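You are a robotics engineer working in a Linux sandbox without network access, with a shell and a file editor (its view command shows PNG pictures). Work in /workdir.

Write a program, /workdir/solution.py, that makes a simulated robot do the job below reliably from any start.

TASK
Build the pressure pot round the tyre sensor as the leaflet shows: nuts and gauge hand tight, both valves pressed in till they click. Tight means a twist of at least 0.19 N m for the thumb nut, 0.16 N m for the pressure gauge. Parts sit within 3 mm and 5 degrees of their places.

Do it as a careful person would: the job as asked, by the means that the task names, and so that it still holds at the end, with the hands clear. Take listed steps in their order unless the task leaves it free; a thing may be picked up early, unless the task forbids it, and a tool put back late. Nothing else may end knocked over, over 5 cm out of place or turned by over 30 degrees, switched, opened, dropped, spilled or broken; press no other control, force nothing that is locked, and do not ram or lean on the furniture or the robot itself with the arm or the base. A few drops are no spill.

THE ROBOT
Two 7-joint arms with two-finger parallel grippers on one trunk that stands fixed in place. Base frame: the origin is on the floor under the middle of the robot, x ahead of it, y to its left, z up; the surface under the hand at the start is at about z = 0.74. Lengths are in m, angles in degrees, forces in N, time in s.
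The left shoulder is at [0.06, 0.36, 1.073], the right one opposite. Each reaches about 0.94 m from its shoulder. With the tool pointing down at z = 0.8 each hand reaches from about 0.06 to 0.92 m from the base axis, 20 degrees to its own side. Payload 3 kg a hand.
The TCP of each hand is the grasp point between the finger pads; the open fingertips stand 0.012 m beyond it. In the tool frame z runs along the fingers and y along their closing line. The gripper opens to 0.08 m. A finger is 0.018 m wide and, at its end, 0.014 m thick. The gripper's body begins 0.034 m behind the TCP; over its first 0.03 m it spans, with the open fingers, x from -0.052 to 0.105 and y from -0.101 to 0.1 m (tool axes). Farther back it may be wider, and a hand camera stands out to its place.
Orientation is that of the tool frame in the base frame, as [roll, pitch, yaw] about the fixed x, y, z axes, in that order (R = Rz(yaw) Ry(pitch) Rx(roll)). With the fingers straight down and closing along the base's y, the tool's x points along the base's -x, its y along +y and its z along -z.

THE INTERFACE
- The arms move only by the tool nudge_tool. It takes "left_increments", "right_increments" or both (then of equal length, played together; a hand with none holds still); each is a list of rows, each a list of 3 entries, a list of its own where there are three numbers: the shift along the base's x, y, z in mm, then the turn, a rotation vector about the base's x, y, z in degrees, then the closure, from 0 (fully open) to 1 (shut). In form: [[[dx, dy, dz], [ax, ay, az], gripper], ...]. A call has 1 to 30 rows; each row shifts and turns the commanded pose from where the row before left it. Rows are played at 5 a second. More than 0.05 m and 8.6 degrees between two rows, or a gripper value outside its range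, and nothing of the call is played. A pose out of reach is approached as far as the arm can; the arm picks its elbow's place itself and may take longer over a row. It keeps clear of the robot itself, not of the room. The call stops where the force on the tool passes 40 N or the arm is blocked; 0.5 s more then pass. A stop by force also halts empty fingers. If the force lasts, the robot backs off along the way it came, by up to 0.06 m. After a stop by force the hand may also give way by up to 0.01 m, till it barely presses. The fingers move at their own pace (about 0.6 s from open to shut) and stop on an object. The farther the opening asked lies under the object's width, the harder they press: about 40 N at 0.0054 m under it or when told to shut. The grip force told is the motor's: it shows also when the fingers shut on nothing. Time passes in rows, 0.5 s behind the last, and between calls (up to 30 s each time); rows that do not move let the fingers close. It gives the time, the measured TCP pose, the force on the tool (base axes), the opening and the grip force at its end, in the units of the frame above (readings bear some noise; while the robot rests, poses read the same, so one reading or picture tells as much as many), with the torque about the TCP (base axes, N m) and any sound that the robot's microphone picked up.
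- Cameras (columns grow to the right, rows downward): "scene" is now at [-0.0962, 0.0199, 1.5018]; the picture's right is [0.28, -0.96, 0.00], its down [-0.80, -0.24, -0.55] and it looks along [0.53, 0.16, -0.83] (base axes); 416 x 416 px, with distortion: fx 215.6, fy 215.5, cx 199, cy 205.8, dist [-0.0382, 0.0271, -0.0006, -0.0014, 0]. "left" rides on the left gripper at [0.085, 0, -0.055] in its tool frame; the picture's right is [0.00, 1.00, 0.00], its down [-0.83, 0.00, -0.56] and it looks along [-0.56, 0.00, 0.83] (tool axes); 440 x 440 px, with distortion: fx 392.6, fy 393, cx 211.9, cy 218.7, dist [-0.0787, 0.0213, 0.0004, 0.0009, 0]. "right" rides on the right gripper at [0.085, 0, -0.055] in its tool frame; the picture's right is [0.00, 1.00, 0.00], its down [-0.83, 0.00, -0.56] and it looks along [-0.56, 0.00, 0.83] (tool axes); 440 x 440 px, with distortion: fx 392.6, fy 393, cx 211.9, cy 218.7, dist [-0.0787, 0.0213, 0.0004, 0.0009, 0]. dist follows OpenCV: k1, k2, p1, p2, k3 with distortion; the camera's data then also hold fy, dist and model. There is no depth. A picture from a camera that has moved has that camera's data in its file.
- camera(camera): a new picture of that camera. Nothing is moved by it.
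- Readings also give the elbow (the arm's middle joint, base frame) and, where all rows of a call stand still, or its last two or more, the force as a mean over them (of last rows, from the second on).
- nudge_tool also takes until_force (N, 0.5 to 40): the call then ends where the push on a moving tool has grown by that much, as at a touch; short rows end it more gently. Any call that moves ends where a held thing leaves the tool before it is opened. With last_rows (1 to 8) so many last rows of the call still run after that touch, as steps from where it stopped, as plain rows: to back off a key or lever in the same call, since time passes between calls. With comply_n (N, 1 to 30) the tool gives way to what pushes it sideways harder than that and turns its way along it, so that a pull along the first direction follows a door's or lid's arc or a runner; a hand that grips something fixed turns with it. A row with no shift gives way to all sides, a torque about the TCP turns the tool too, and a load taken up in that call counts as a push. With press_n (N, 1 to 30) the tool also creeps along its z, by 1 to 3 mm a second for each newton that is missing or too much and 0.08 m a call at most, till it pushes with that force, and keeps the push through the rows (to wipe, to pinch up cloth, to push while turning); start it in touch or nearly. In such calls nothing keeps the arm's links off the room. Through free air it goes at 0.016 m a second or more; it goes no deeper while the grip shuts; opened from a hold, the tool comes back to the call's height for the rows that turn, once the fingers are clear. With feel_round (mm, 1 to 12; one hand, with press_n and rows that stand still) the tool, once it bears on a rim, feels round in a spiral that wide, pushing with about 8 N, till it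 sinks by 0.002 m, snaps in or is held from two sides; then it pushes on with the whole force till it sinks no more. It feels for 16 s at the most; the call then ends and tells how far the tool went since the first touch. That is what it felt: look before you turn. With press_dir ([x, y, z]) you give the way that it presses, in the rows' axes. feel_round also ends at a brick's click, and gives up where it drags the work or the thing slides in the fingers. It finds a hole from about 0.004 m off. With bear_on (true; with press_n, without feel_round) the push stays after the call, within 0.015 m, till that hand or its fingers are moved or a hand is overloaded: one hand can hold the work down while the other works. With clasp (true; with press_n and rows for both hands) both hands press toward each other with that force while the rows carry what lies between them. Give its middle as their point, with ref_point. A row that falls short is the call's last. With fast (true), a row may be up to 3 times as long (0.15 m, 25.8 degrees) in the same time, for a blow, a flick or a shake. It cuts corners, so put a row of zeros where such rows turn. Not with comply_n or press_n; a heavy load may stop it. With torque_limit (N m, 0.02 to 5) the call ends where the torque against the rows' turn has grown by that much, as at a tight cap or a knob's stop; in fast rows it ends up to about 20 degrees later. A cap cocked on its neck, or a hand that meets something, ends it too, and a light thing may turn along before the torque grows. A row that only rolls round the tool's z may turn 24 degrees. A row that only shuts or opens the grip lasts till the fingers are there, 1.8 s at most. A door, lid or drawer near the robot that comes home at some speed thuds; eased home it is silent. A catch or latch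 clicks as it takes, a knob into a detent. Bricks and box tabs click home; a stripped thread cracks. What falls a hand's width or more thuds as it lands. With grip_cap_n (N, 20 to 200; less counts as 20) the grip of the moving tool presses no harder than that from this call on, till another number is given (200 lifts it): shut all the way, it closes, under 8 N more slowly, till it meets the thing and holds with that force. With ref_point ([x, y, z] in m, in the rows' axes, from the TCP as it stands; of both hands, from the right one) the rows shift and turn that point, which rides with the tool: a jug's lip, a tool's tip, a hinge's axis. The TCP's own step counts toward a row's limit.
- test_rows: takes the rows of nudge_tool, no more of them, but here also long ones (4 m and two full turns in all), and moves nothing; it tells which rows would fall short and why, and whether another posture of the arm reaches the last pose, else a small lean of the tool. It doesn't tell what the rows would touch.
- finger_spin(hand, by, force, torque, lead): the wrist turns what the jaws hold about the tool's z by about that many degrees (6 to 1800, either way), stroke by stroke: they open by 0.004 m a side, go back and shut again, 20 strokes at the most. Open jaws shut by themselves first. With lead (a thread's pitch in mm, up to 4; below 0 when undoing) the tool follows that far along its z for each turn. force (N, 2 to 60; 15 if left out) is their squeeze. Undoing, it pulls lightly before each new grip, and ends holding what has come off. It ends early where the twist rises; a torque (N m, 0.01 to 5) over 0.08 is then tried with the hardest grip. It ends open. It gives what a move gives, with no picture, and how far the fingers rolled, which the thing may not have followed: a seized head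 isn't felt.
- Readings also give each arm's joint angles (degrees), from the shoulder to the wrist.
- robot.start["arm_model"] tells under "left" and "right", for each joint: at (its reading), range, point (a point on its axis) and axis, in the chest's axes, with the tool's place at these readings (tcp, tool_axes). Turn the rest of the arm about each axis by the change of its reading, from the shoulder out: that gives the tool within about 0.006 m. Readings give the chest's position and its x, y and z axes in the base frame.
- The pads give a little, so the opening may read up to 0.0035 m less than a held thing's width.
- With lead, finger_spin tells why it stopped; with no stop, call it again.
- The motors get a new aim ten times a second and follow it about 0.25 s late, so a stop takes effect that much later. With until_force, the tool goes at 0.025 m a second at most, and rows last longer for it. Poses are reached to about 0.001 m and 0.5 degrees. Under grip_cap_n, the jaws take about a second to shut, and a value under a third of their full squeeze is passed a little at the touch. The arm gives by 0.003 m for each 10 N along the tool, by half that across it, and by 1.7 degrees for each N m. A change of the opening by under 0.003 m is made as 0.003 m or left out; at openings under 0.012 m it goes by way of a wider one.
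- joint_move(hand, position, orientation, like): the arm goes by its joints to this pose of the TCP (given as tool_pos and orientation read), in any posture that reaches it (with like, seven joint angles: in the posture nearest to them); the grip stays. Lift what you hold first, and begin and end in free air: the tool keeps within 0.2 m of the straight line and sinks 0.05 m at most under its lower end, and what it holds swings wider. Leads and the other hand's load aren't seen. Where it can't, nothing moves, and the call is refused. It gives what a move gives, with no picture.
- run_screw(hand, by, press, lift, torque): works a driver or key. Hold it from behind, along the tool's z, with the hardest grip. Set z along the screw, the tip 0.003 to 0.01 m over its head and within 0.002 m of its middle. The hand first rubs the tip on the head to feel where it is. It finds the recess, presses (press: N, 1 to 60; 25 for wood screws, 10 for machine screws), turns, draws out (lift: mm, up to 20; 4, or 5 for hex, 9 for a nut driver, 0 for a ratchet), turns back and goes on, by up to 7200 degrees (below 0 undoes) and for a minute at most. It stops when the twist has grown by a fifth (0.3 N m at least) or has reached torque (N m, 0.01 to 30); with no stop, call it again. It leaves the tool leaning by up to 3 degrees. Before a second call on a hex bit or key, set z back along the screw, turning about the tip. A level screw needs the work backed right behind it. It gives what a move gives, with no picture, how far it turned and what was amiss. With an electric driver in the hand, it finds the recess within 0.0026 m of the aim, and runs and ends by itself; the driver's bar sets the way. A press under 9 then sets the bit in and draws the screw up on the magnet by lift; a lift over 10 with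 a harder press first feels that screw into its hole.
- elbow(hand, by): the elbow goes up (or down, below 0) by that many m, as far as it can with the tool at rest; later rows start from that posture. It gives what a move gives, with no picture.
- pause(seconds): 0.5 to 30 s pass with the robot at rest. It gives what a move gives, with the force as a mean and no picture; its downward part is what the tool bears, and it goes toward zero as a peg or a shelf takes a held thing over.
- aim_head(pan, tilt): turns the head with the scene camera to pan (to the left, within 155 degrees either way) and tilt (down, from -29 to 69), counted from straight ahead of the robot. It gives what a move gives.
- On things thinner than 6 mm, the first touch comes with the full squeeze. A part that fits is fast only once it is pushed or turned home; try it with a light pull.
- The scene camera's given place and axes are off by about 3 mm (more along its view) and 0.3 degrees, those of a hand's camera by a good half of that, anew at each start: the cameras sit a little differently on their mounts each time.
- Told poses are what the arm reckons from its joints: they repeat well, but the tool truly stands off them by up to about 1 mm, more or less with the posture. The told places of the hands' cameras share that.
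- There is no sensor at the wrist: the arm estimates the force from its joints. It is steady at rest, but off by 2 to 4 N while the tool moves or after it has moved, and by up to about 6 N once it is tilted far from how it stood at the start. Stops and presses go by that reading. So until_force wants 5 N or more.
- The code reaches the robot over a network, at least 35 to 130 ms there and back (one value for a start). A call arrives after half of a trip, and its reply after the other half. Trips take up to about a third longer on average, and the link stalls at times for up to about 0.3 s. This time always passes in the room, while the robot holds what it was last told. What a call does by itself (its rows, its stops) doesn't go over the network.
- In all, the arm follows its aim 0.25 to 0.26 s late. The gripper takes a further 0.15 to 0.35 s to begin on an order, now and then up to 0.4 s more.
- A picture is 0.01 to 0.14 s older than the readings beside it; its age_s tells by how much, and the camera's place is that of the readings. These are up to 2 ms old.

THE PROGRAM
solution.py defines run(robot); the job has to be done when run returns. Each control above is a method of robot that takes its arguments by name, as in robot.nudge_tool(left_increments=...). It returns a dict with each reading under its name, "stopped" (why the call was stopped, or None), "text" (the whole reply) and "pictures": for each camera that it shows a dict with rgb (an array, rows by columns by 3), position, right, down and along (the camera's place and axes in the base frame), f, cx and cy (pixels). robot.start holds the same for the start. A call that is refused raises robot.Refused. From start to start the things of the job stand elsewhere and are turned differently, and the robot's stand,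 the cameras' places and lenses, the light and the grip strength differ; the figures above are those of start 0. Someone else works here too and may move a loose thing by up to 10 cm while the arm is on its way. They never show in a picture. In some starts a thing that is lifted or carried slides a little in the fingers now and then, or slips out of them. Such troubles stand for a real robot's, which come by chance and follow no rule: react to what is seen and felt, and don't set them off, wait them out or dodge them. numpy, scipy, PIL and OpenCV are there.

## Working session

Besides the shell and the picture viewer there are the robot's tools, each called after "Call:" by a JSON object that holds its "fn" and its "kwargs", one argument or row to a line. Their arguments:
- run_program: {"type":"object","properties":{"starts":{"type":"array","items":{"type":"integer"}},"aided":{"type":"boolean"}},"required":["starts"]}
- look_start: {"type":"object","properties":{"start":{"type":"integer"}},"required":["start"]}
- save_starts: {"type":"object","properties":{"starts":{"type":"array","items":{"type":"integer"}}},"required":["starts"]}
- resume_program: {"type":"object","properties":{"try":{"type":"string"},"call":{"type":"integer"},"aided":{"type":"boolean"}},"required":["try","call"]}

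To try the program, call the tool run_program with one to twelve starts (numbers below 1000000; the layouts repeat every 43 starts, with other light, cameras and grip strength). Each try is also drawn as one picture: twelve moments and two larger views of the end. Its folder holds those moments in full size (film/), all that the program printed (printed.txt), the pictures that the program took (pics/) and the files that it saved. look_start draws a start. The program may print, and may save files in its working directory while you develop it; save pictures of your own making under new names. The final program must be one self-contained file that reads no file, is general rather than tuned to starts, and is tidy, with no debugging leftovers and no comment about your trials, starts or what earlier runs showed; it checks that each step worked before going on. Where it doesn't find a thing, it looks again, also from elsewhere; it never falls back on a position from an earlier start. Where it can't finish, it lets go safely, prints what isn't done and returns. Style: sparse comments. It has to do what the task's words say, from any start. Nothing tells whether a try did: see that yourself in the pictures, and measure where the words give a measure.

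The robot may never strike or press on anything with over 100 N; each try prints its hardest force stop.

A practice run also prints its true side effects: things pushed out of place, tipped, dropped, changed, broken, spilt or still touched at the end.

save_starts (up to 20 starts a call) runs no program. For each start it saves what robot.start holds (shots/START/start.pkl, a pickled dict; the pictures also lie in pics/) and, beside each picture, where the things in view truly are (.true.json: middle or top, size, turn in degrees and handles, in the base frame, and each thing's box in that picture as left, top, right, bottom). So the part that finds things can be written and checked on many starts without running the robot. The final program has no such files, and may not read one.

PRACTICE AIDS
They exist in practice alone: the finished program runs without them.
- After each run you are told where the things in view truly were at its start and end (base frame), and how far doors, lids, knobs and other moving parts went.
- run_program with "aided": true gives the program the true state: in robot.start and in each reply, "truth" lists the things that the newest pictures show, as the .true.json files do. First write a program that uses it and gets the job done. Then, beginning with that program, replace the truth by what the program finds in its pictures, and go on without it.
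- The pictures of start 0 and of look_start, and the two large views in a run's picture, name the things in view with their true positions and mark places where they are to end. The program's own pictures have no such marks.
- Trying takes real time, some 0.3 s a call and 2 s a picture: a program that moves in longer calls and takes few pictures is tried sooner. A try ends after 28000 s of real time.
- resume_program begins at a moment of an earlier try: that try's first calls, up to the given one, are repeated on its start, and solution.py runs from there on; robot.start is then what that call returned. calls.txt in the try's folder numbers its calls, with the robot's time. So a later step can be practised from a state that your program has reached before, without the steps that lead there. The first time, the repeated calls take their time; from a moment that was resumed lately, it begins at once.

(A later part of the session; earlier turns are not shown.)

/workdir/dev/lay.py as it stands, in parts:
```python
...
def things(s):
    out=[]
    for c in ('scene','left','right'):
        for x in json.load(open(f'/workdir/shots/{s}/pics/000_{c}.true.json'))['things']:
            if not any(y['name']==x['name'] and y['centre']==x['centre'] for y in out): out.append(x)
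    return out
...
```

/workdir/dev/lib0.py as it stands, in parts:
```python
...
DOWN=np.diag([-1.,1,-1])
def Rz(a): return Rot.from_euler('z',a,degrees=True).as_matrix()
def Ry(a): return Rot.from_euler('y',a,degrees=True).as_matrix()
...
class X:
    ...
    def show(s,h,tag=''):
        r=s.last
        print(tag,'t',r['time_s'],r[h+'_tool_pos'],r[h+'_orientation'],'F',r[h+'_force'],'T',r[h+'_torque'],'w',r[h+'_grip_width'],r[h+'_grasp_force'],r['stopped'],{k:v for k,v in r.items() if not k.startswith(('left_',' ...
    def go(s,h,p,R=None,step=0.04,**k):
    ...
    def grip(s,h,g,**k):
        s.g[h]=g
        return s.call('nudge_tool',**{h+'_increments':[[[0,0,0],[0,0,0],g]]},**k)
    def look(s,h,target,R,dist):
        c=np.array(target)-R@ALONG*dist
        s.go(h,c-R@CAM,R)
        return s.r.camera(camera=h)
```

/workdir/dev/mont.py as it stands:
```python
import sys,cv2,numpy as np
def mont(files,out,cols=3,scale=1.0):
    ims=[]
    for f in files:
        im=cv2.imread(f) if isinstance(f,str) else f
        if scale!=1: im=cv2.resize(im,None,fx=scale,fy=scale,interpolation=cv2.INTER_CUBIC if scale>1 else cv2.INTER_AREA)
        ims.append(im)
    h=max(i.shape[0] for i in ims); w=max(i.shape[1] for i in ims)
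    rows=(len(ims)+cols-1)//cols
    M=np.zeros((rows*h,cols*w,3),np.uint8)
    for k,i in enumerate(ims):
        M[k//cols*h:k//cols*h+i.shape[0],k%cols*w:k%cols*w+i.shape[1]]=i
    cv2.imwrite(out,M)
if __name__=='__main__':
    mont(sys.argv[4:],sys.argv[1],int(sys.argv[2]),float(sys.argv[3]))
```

View /workdir/v/a.png

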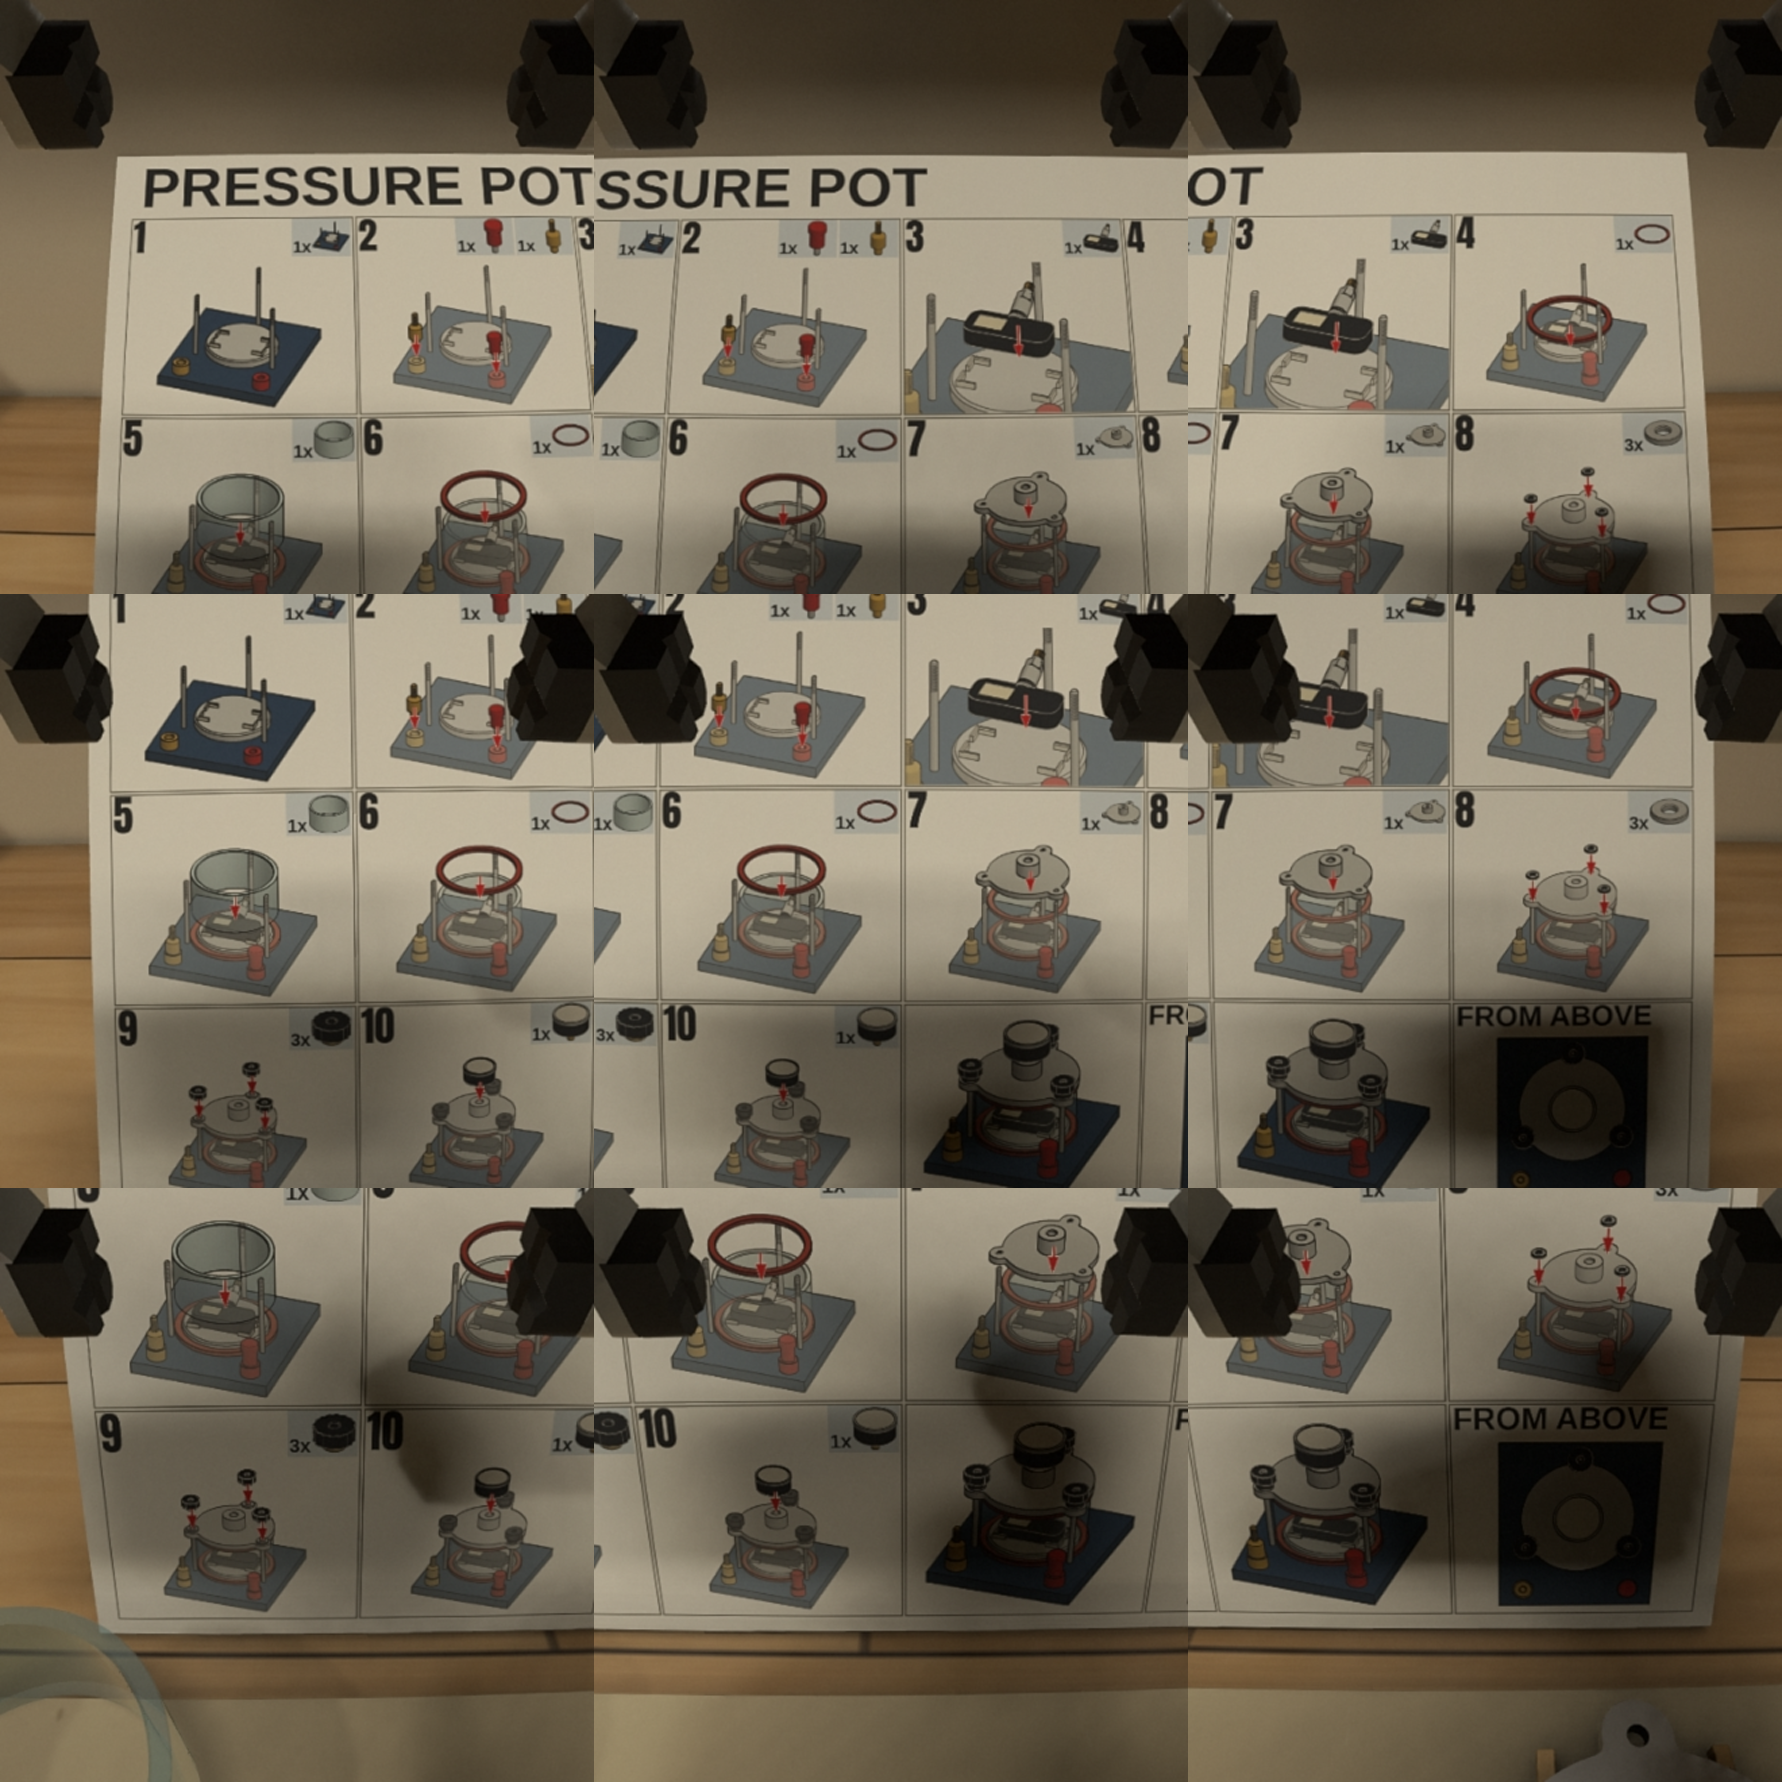

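```bash
cd /workdir; cat dev/lib0.py > solution.py; cat >> solution.py <<'E'
def run(robot):
    x=X(robot)
    T=robot.start['truth']
    if isinstance(T,dict): T=T['things']
    def P(n,i=0): return np.array([t for t in T if t['name']==n][i]['centre'])
    TOP=Ry(34)@DOWN
    def views(h,p,d,vs):
        for yaw,pitch in vs:
            x.look(h,p,Rz(yaw)@Ry(pitch)@DOWN,d); x.show(h)
    x.go('left',[0.45,0.4,1.05])
    B=P('pot base')
    views('right',[B[0],B[1],0.77],0.30,[(0,34),(0,0),(60,0),(-60,0)])
    views('right',[B[0],B[1],0.77],0.22,[(0,34),(0,-25)])
    views('right',[B[0]-0.06,B[1]-0.055,0.77],0.17,[(0,34)])
    x.go('right',[0.45,-0.1,0.95],DOWN)
    views('right',P('filler valve'),0.13,[(0,34),(0,0)])
    views('right',P('safety valve'),0.13,[(0,34),(0,0)])
    views('right',P('thumb nut',0),0.13,[(0,34),(0,0),(0,-20)])
    views('right',P('thick washer',1),0.15,[(0,34),(0,0)])
    x.go('right',[0.5,-0.1,0.9],DOWN)
    views('right',P('pot lid'),0.2,[(0,34),(0,0),(0,-30)])
    views('right',P('pressure gauge'),0.17,[(0,34),(0,0),(0,-35)])
    x.go('right',[0.45,-0.3,1.0],DOWN)
    views('left',P('sealed tyre sensor'),0.15,[(0,34),(0,0),(70,0),(70,-25)])
    x.go('left',[0.45,0.35,0.95],DOWN)
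    views('left',P('rubber seal',1),0.2,[(0,34),(0,0),(0,-25)])
    views('left',P('pot tube'),0.2,[(0,34),(0,0),(0,-25)])
E
```

```text
(no output)
```

Call:
{"fn": "run_program", "kwargs": {
  "starts": [0],
  "aided": true
}}

```text
start 0: the program ran to its end; ended at 82 s after 69 calls; force stops 0; side effects: none; picture: runs/006_start0/film.png
truly, at the start (base frame, m): pot base middle [0.494, 0.126, 0.804], turned -87.0 degrees; sealed tyre sensor middle [0.353, 0.265, 0.764], turned 69.0 degrees; rubber seal middle [0.574, 0.46, 0.761], turned -87.0 degrees; pot tube middle [0.572, 0.297, 0.778], turned -20.0 degrees; rubber seal middle [0.424, 0.453, 0.761], turned -87.0 degrees; pot lid middle [0.599, -0.06, 0.773], turned -87.0 degrees; thick washer middle [0.475, -0.025, 0.76], turned -87.0 degrees; thick washer middle [0.477, -0.08, 0.76], turned -87.0 degrees; thick washer middle [0.48, -0.135, 0.76], turned -87.0 degrees; thumb nut middle [0.366, -0.184, 0.758], turned -163.0 degrees; thumb nut middle [0.47, 0.258, 0.758], turned 0.0 degrees; thumb nut middle [0.373, 0.101, 0.758], turned 101.0 degrees; pressure gauge middle [0.613, -0.199, 0.776], turned -87.0 degrees; filler valve middle [0.394, -0.035, 0.76], turned -116.0 degrees; safety valve middle [0.47, -0.178, 0.76], turned 79.0 degrees; beige parts board middle [0.503, 0.126, 0.753], turned -87.0 degrees
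truly, at the end (base frame, m): pot base middle [0.494, 0.126, 0.804], turned -87.0 degrees; sealed tyre sensor middle [0.353, 0.265, 0.764], turned 69.0 degrees; rubber seal middle [0.574, 0.46, 0.761], turned -87.0 degrees; pot tube middle [0.572, 0.297, 0.778], turned -20.0 degrees; rubber seal middle [0.424, 0.453, 0.761], turned -87.0 degrees; pot lid middle [0.599, -0.06, 0.773], turned -87.0 degrees; thick washer middle [0.48, -0.135, 0.76], turned -87.0 degrees; thumb nut middle [0.366, -0.184, 0.758], turned -163.0 degrees; thumb nut middle [0.47, 0.258, 0.758], turned 0.0 degrees; thumb nut middle [0.373, 0.101, 0.758], turned 101.0 degrees; pressure gauge middle [0.613, -0.199, 0.776], turned -87.0 degrees; filler valve middle [0.394, -0.035, 0.76], turned -116.0 degrees; safety valve middle [0.47, -0.178, 0.76], turned 79.0 degrees; beige parts board middle [0.503, 0.126, 0.753], turned -87.0 degrees; pressure pot leaflet middle [0.827, 0.058, 0.873], turned -90.0 degrees
9.8] F [0.3, 1.7, 1.8] T [-0.02, 0.02, -0.06] w 0.0799 0.1 None {"right joints allow a turn about the tool's z of": [130.0, -310.0]}
 t 49.5 [0.652, -0.1986, 0.8529] [179.9, -34.1, -179.8] F [-0.4, 2.1, 2.3] T [-0.32, -0.07, 0.01] w 0.0799 0.1 None {"right joints allow a turn about the tool's z of": [130.0, -220.0]}
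 t 51.3 [0.6034, -0.1991, 0.8616] [179.7, 0.1, 179.7] F [-0.3, -1.1, 1.3] T [0.17, 0.0, -0.15] w 0.0799 0.1 None {"right joints allow a turn about the tool's z of": [140.0, -260.0]}
 t 53.3 [0.5547, -0.1994, 0.8402] [-179.6, 35.0, -179.6] F [1.4, 1.8, 2.1] T [-0.05, 0.23, -0.05] w 0.0799 0.0 None {"right joints allow a turn about the tool's z of": [240.0, -170.0]}
 t 58.1 [0.3915, 0.2646, 0.8215] [179.7, -33.9, 179.9] F [1.3, -0.2, 0.3] T [0.01, 0.05, -0.05] w 0.0799 0.1 None {"left joints allow a turn about the tool's z of": [220.0, -110.0]}
 t 60.1 [0.3536, 0.2658, 0.8329] [-179.7, 0.0, -179.8] F [0.7, -0.2, 0.3] T [0.11, 0.0, -0.1] w 0.0799 0.0 None {"left joints allow a turn about the tool's z of": [230.0, -110.0]}
 t 62.7 [0.3534, 0.2658, 0.833] [180.0, -0.2, -110.0] F [-1.0, -0.4, 0.0] T [0.02, -0.07, -0.06] w 0.0799 0.2 None {"left joints allow a turn about the tool's z of": [330.0, -40.0]}
 t 64.6 [0.344, 0.2392, 0.8262] [179.8, 25.0, -110.1] F [-0.9, 1.4, 0.6] T [-0.05, 0.03, -0.15] w 0.0799 0.1 None {"left joints allow a turn about the tool's z of": [100.0, -50.0]}
 t 69.1 [0.4627, 0.4535, 0.8689] [179.8, -33.8, -179.7] F [1.8, -0.9, 0.5] T [-0.08, -0.05, -0.13] w 0.0799 0.1 None {"left joints allow a turn about the tool's z of": [210.0, -130.0]}
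 t 70.9 [0.3965, 0.4523, 0.8708] [179.9, 0.0, -179.8] F [0.2, 0.4, 0.5] T [-0.02, -0.04, -0.07] w 0.0799 0.0 None {"left joints allow a turn about the tool's z of": [200.0, -140.0]}
 t 74.5 [0.3521, 0.4535, 0.8493] [179.7, 25.1, 180.0] F [-0.8, 0.0, 0.8] T [0.12, 0.0, -0.03] w 0.0799 0.1 None {"left joints allow a turn about the tool's z of": [110.0, -260.0]}
 t 77.7 [0.6104, 0.2968, 0.8839] [180.0, -34.5, -180.0] F [1.1, -0.6, -0.7] T [-0.11, 0.13, -0.09] w 0.0799 0.1 None {"left joints allow a turn about the tool's z of": [250.0, -110.0]}
 t 79.5 [0.5454, 0.297, 0.8882] [-179.7, 0.2, -180.0] F [0.1, -0.6, 0.5] T [0.26, 0.0, 0.0] w 0.0799 0.1 None {"left joints allow a turn about the tool's z of": [260.0, -100.0]}
 t 81.3 [0.4994, 0.2965, 0.8672] [-180.0, 25.2, -179.9] F [0.4, 0.3, 0.6] T [0.02, 0.1, -0.11] w 0.0799 0.0 None {"left joints allow a turn about the tool's z of": [310.0, -20.0]}
```

```bash
cd /workdir; f=($(ls runs/006_start0/pics/*.png | grep -v 000_)); echo ${f[@]##*/}; python3 dev/mont.py v/a.png 4 1.0 ${f[@]:0:16}; python3 dev/mont.py v/b.png 4 1.0 ${f[@]:16:16}
```

```text
003_right.png 006_right.png 008_right.png 011_right.png 013_right.png 016_right.png 018_right.png 022_right.png 024_right.png 026_right.png 029_right.png 031_right.png 033_right.png 036_right.png 038_right.png 040_right.png 044_right.png 046_right.png 049_right.png 051_right.png 053_right.png 056_right.png 059_left.png 062_left.png 064_left.png 066_left.png 070_left.png 072_left.png 075_left.png 077_left.png 080_left.png 082_left.png
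```

View /workdir/v/a.png

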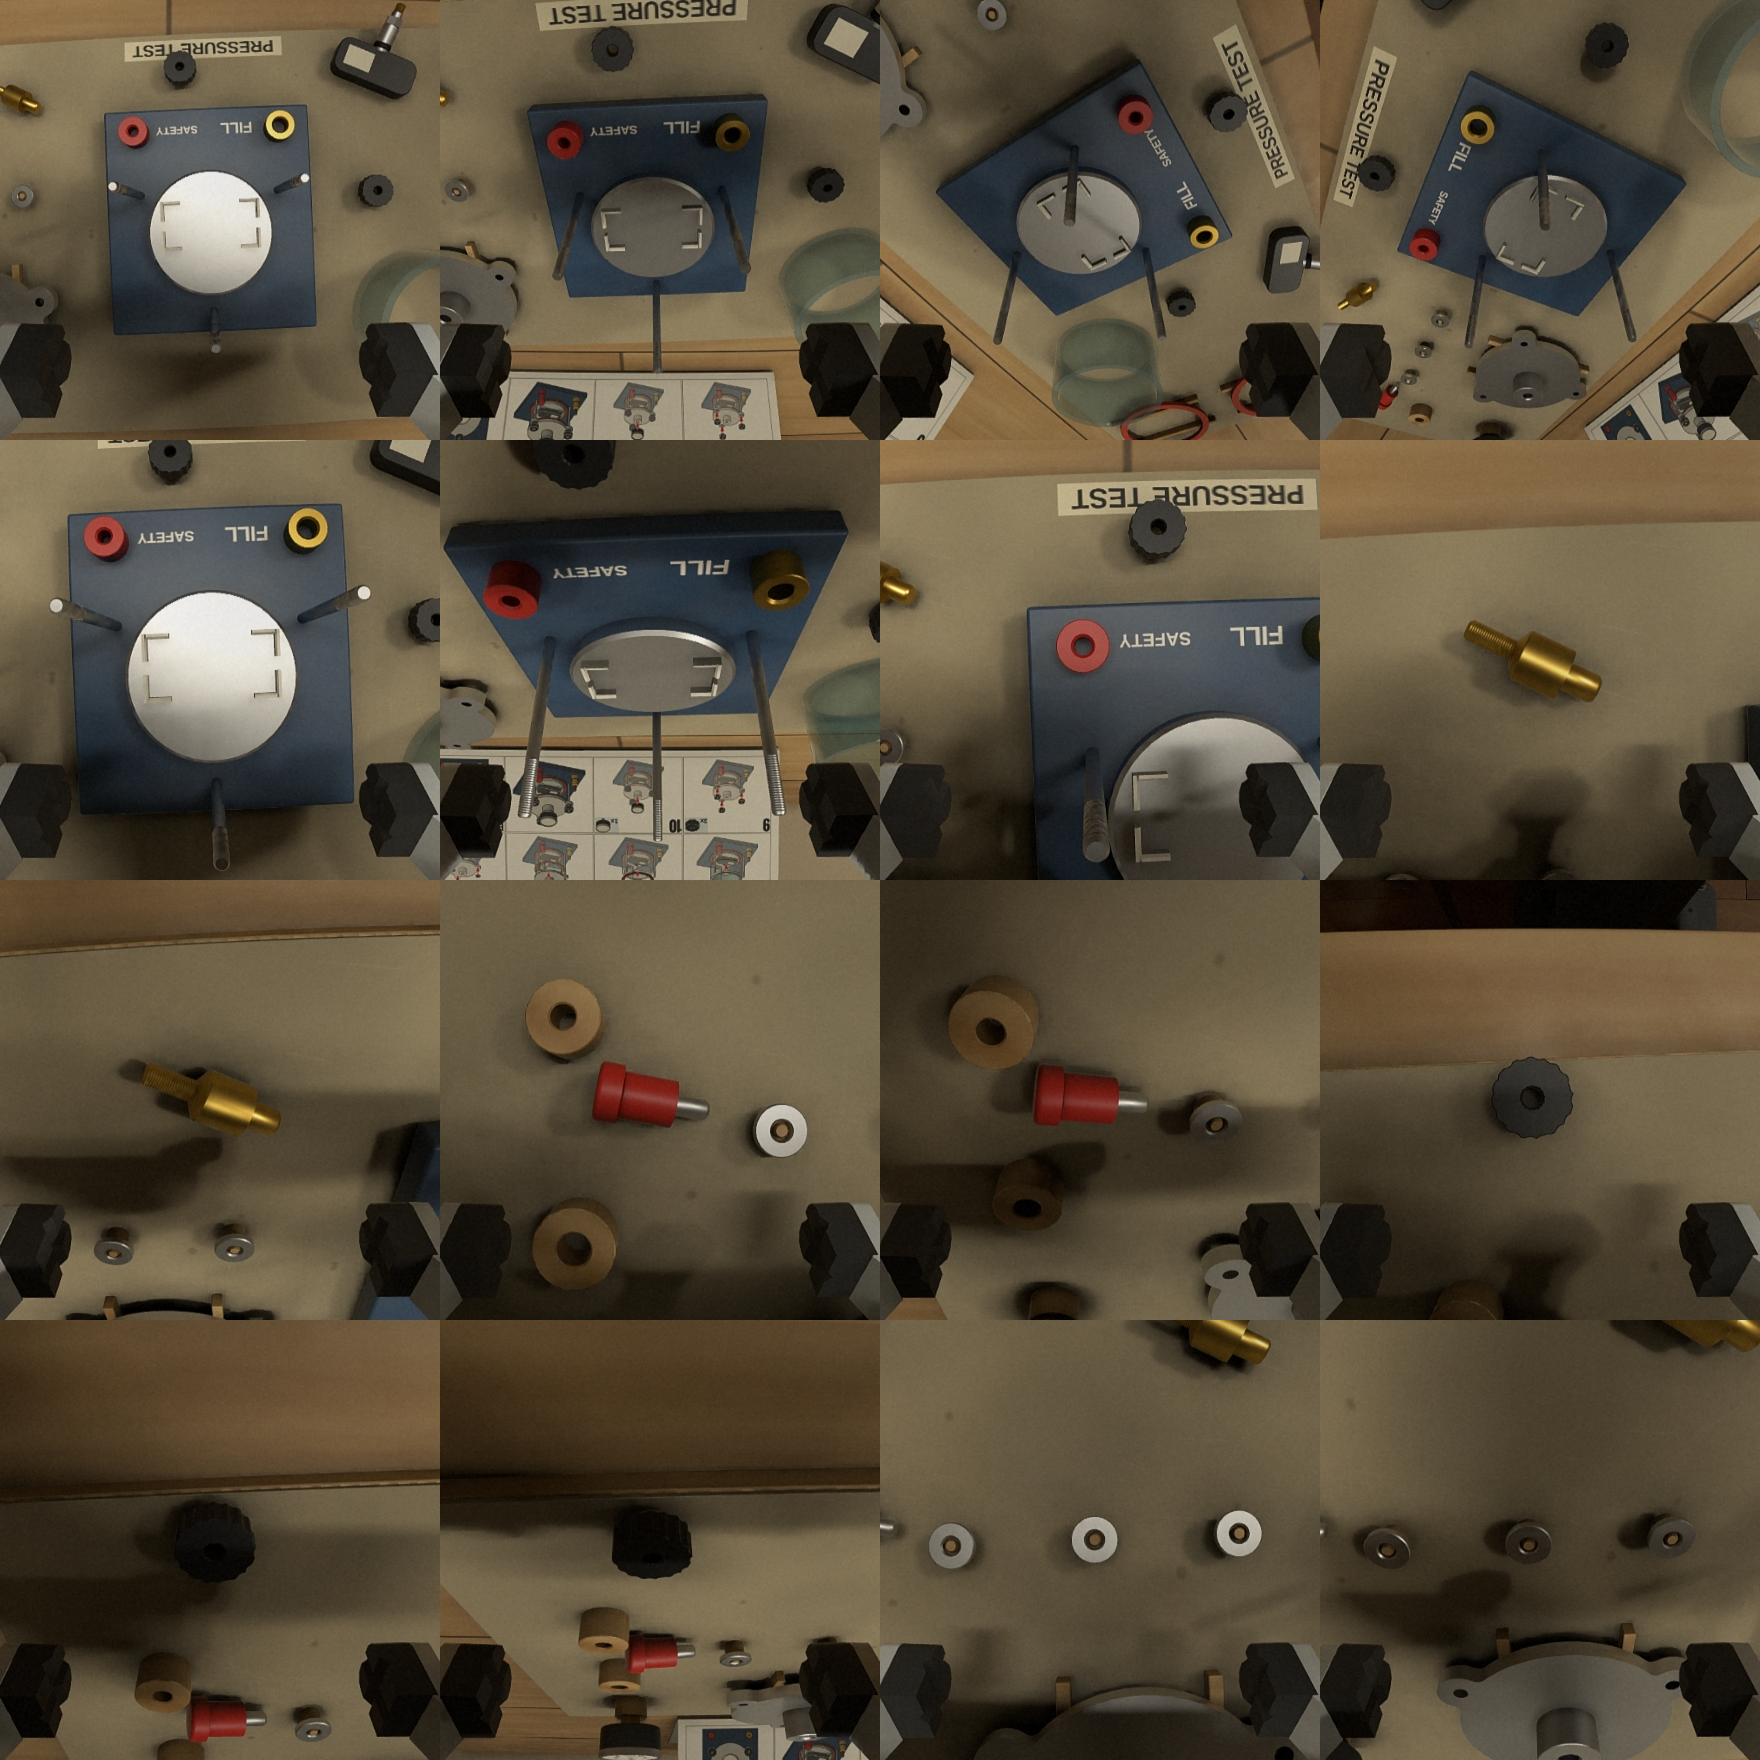

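View /workdir/v/b.png

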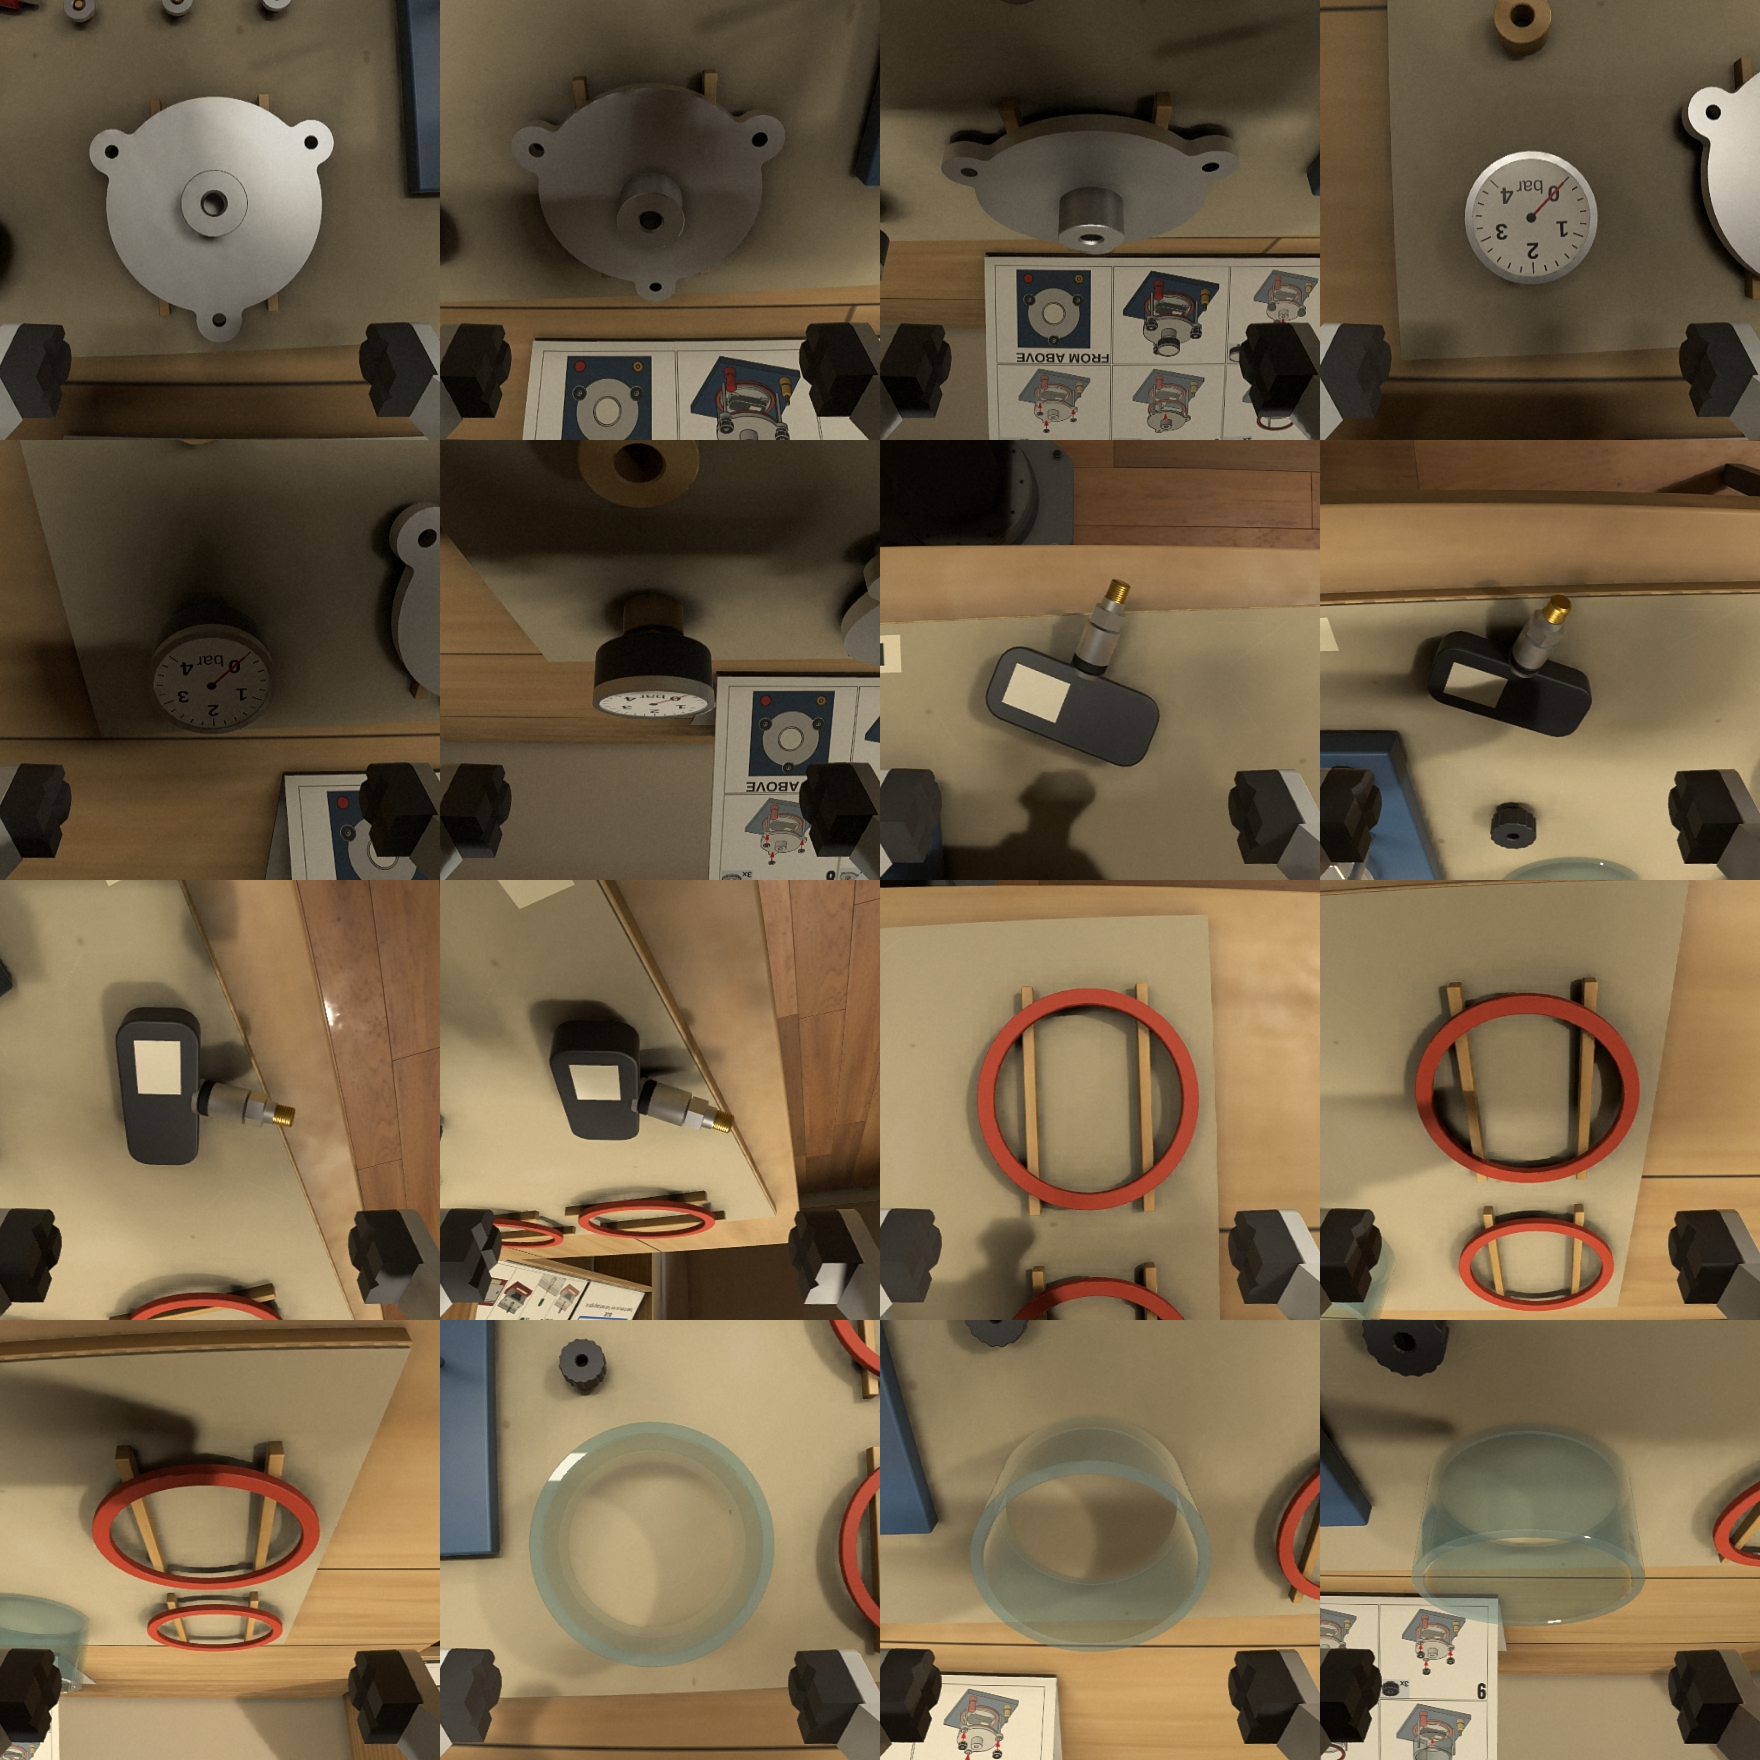

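```bash
cd /workdir
cat dev/lib0.py > solution.py; cat >> solution.py <<'E'
def run(robot):
    x=X(robot)
    p=np.array([0.42,-0.12,1.0])
    x.go('right',p,DOWN)
    R=Rz(-90)@Ry(-56)@DOWN
    x.go('left',[0.42,0.25,1.05],Rz(-90)@DOWN)
    x.look('left',p+[0,0,0.05],R,0.36); x.show('left'); x.show('right')
    x.go('right',p,Rz(90)@DOWN); robot.camera(camera='left'); x.show('right')
    x.go('right',p,Rz(-90)@DOWN); robot.camera(camera='left'); x.show('right')
    x.look('left',p+[0,0,0.02],R,0.2); x.show('left')
    x.grip('right',0.75); robot.camera(camera='left'); robot.camera(camera='right'); x.show('right')
    x.grip('right',1); robot.camera(camera='left'); robot.camera(camera='right'); x.show('right')
    x.look('left',p+[0,0,0.02],R,0.26); 
    x.go('right',p,DOWN); robot.camera(camera='left'); x.show('right')
    print(x.last['text'][:100])
E
```

```text
(no output)
```

Call:
{"fn": "run_program", "kwargs": {
  "starts": [38]
}}

```text
start 38: the program ran to its end; ended at 25 s after 20 calls; force stops 0; side effects: none; picture: runs/007_start38/film.png
truly, at the start (base frame, m): pot base middle [0.706, 0.04, 0.804], turned -90.0 degrees; sealed tyre sensor middle [0.551, 0.207, 0.765], turned -108.0 degrees; rubber seal middle [0.8, 0.37, 0.761], turned -90.0 degrees; pot tube middle [0.795, 0.225, 0.778], turned -90.0 degrees; rubber seal middle [0.65, 0.37, 0.761], turned -90.0 degrees; pot lid middle [0.803, -0.15, 0.773], turned -90.0 degrees; thick washer middle [0.68, -0.11, 0.76], turned -90.0 degrees; thick washer middle [0.68, -0.165, 0.76], turned -90.0 degrees; thick washer middle [0.68, -0.22, 0.76], turned -90.0 degrees; thumb nut middle [0.872, 0.105, 0.758], turned 21.0 degrees; thumb nut middle [0.553, -0.131,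 0.758], turned 114.0 degrees; thumb nut middle [0.664, -0.357, 0.758], turned -123.0 degrees; pressure gauge middle [0.81, -0.29, 0.776], turned -90.0 degrees; filler valve middle [0.603, -0.081, 0.76], turned -37.0 degrees; safety valve middle [0.56, -0.184, 0.76], turned 130.0 degrees; beige parts board middle [0.715, 0.04, 0.753], turned -90.0 degrees
truly, at the end (base frame, m): pot base middle [0.706, 0.04, 0.804], turned -90.0 degrees; sealed tyre sensor middle [0.551, 0.207, 0.765], turned -108.0 degrees; pot tube middle [0.795, 0.225, 0.778], turned -90.0 degrees; rubber seal middle [0.65, 0.37, 0.761], turned -90.0 degrees; pot lid middle [0.803, -0.15, 0.773], turned -90.0 degrees; thick washer middle [0.68, -0.11, 0.76], turned -90.0 degrees; thick washer middle [0.68, -0.165, 0.76], turned -90.0 degrees; thick washer middle [0.68, -0.22, 0.76], turned -90.0 degrees; thumb nut middle [0.872, 0.105, 0.758], turned 21.0 degrees; thumb nut middle [0.553, -0.131, 0.758], turned 114.0 degrees; thumb nut middle [0.664, -0.357, 0.758], turned -123.0 degrees; pressure gauge middle [0.81, -0.29, 0.776], turned -90.0 degrees; filler valve middle [0.603, -0.081, 0.76], turned -37.0 degrees; safety valve middle [0.56, -0.184, 0.76], turned 130.0 degrees; beige parts board middle [0.715, 0.04, 0.753], turned -90.0 degrees
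 t 7.3 [0.4201, 0.1469, 1.0888] [179.8, 55.8, 89.9] F [0.3, 0.6, -0.3] T [-0.11, 0.16, 0.0] w 0.08 0.0 None {"left joints allow a turn about the tool's z of": [180.0, -230.0]}
 t 7.3 [0.4206, -0.1203, 1.0007] [180.0, 0.0, 180.0] F [-0.3, -1.2, -0.6] T [0.02, 0.11, -0.18] w 0.08 0.0 None {"left joints allow a turn about the tool's z of": [180.0, -230.0]}
 t 10.4 [0.4204, -0.1206, 0.9992] [179.9, -0.1, -90.0] F [0.0, -0.5, 0.3] T [-0.16, 0.0, -0.14] w 0.08 0.0 None {"right joints allow a turn about the tool's z of": [180.0, -160.0]}
 t 15.8 [0.4203, -0.1198, 0.9991] [-179.9, 0.2, 89.7] F [0.7, -0.6, 0.1] T [-0.08, 0.14, -0.22] w 0.08 0.0 None {"right joints allow a turn about the tool's z of": [0.0, -340.0]}
 t 17.6 [0.419, -0.0138, 1.0583] [-179.9, 56.1, 89.9] F [1.4, 1.5, 0.5] T [0.02, 0.14, -0.07] w 0.08 0.1 None {"left joints allow a turn about the tool's z of": [90.0, -230.0]}
 t 19.2 [0.4203, -0.1201, 0.999] [-179.9, 0.2, 90.0] F [0.9, -0.3, 0.6] T [0.04, 0.33, -0.29] w 0.0202 0.1 None {"right joints allow a turn about the tool's z of": [0.0, -340.0]}
 t 20.8 [0.4203, -0.1201, 0.999] [-179.9, 0.2, 90.0] F [1.0, -0.3, 0.8] T [0.06, 0.32, -0.28] w 0.0 31.1 None {"right joints allow a turn about the tool's z of": [0.0, -340.0]}
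 t 25.3 [0.4202, -0.1205, 1.0001] [-179.9, -0.1, -180.0] F [-1.0, -0.3, -0.1] T [-0.35, 0.05, -0.13] w 0.0 31.6 None {"right joints allow a turn about the tool's z of": [90.0, -250.0]}
time_s: 25.3
left_tool_pos: [0.4202, 0.0462, 1.0587]
left_orientation: [-179.9, 56.1, 90.4]
left_for
```

```bash
cd /workdir; cat > dev/vw.py <<'E'
import numpy as np, cv2, json
class V:
    def __init__(s,f):
        j=json.load(open(f[:-4]+'.json')); s.j=j; s.bgr=cv2.imread(f); s.name=f
        s.R=np.array([j['right'],j['down'],j['along']]); u,_,vt=np.linalg.svd(s.R); s.R=u@vt
        s.p=np.array(j['position']); s.K=np.array([[j['f'],0,j['cx']],[0,j['fy'],j['cy']],[0,0,1]]); s.d=np.array(j['dist'],float)
    def proj(s,P):
        q=(np.asarray(P)-s.p)@s.R.T; x=q[...,0]/q[...,2]; y=q[...,1]/q[...,2]; r=x*x+y*y; k1,k2,p1,p2,k3=s.d
        f=1+k1*r+k2*r*r
        return np.stack([s.K[0,0]*(x*f+2*p1*x*y+p2*(r+2*x*x))+s.K[0,2],s.K[1,1]*(y*f+p1*(r+2*y*y)+2*p2*x*y)+s.K[1,2]],-1)
    def rect(s,o,ex,ey,xr,yr,ppm,grid=10,gain=1.0):
        "picture rectified on plane o+x*ex+y*ey (mm); x right, y down"
        xs=np.arange(xr[0],xr[1],1/ppm); ys=np.arange(yr[0],yr[1],1/ppm)
        P=np.array(o)+xs[None,:,None]*np.array(ex)/1000+ys[:,None,None]*np.array(ey)/1000
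        uv=s.proj(P).astype(np.float32); im=cv2.remap(s.bgr,uv[...,0],uv[...,1],cv2.INTER_CUBIC)
        im=np.clip(255*(im/255.)**(1/gain),0,255).astype(np.uint8)
        if grid:
            ov=im.copy()
            for x in range(int(np.ceil(xr[0]/grid))*grid,int(xr[1]),grid):
                c=int(round((x-xr[0])*ppm)); cv2.line(ov,(c,0),(c,len(ys)),(0,255,0) if x else (0,255,255),1)
                if x%(2*grid)==0: cv2.putText(im,str(x),(c+2,12),0,0.4,(255,255,255),1);cv2.putText(ov,str(x),(c+2,12),0,0.4,(255,255,255),1)
            for y in range(int(np.ceil(yr[0]/grid))*grid,int(yr[1]),grid):
                c=int(round((y-yr[0])*ppm)); cv2.line(ov,(0,c),(len(xs),c),(0,255,0) if y else (0,255,255),1)
                if y%(2*grid)==0: cv2.putText(im,str(y),(2,c-2),0,0.4,(255,255,255),1);cv2.putText(ov,str(y),(2,c-2),0,0.4,(255,255,255),1)
            im=cv2.addWeighted(im,0.75,ov,0.25,0)
        return im
E
ls runs/007_start38/pics/*.png; python3 - <<'E'
import sys,glob; sys.path.insert(0,'/workdir/dev')
from vw import *; from mont import mont
f=[x for x in sorted(glob.glob('/workdir/runs/007_start38/pics/*left.png')) if '000_' not in x]
p=[0.4203,-0.1202,1.0]
a=[V(x).rect(p,[-1,0,0],[0,0,-1],(-140,140),(-220,40),2,gain=1.5) for x in f[:3]]
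a+=[V(x).rect(p,[-1,0,0],[0,0,-1],(-70,70),(-100,30),4,gain=1.8) for x in f[3:5]]
a+=[V(f[-1]).rect(p,[-1,0,0],[0,0,-1],(-40,100),(-100,30),4,gain=1.8)]
mont(a,'/workdir/v/a.png',3)
E
```

```text
runs/007_start38/pics/000_left.png
runs/007_start38/pics/000_right.png
runs/007_start38/pics/000_scene.png
runs/007_start38/pics/005_left.png
runs/007_start38/pics/008_left.png
runs/007_start38/pics/011_left.png
runs/007_start38/pics/013_left.png
runs/007_start38/pics/015_left.png
runs/007_start38/pics/016_right.png
runs/007_start38/pics/018_left.png
runs/007_start38/pics/020_right.png
runs/007_start38/pics/022_left.png
runs/007_start38/pics/024_left.png
```

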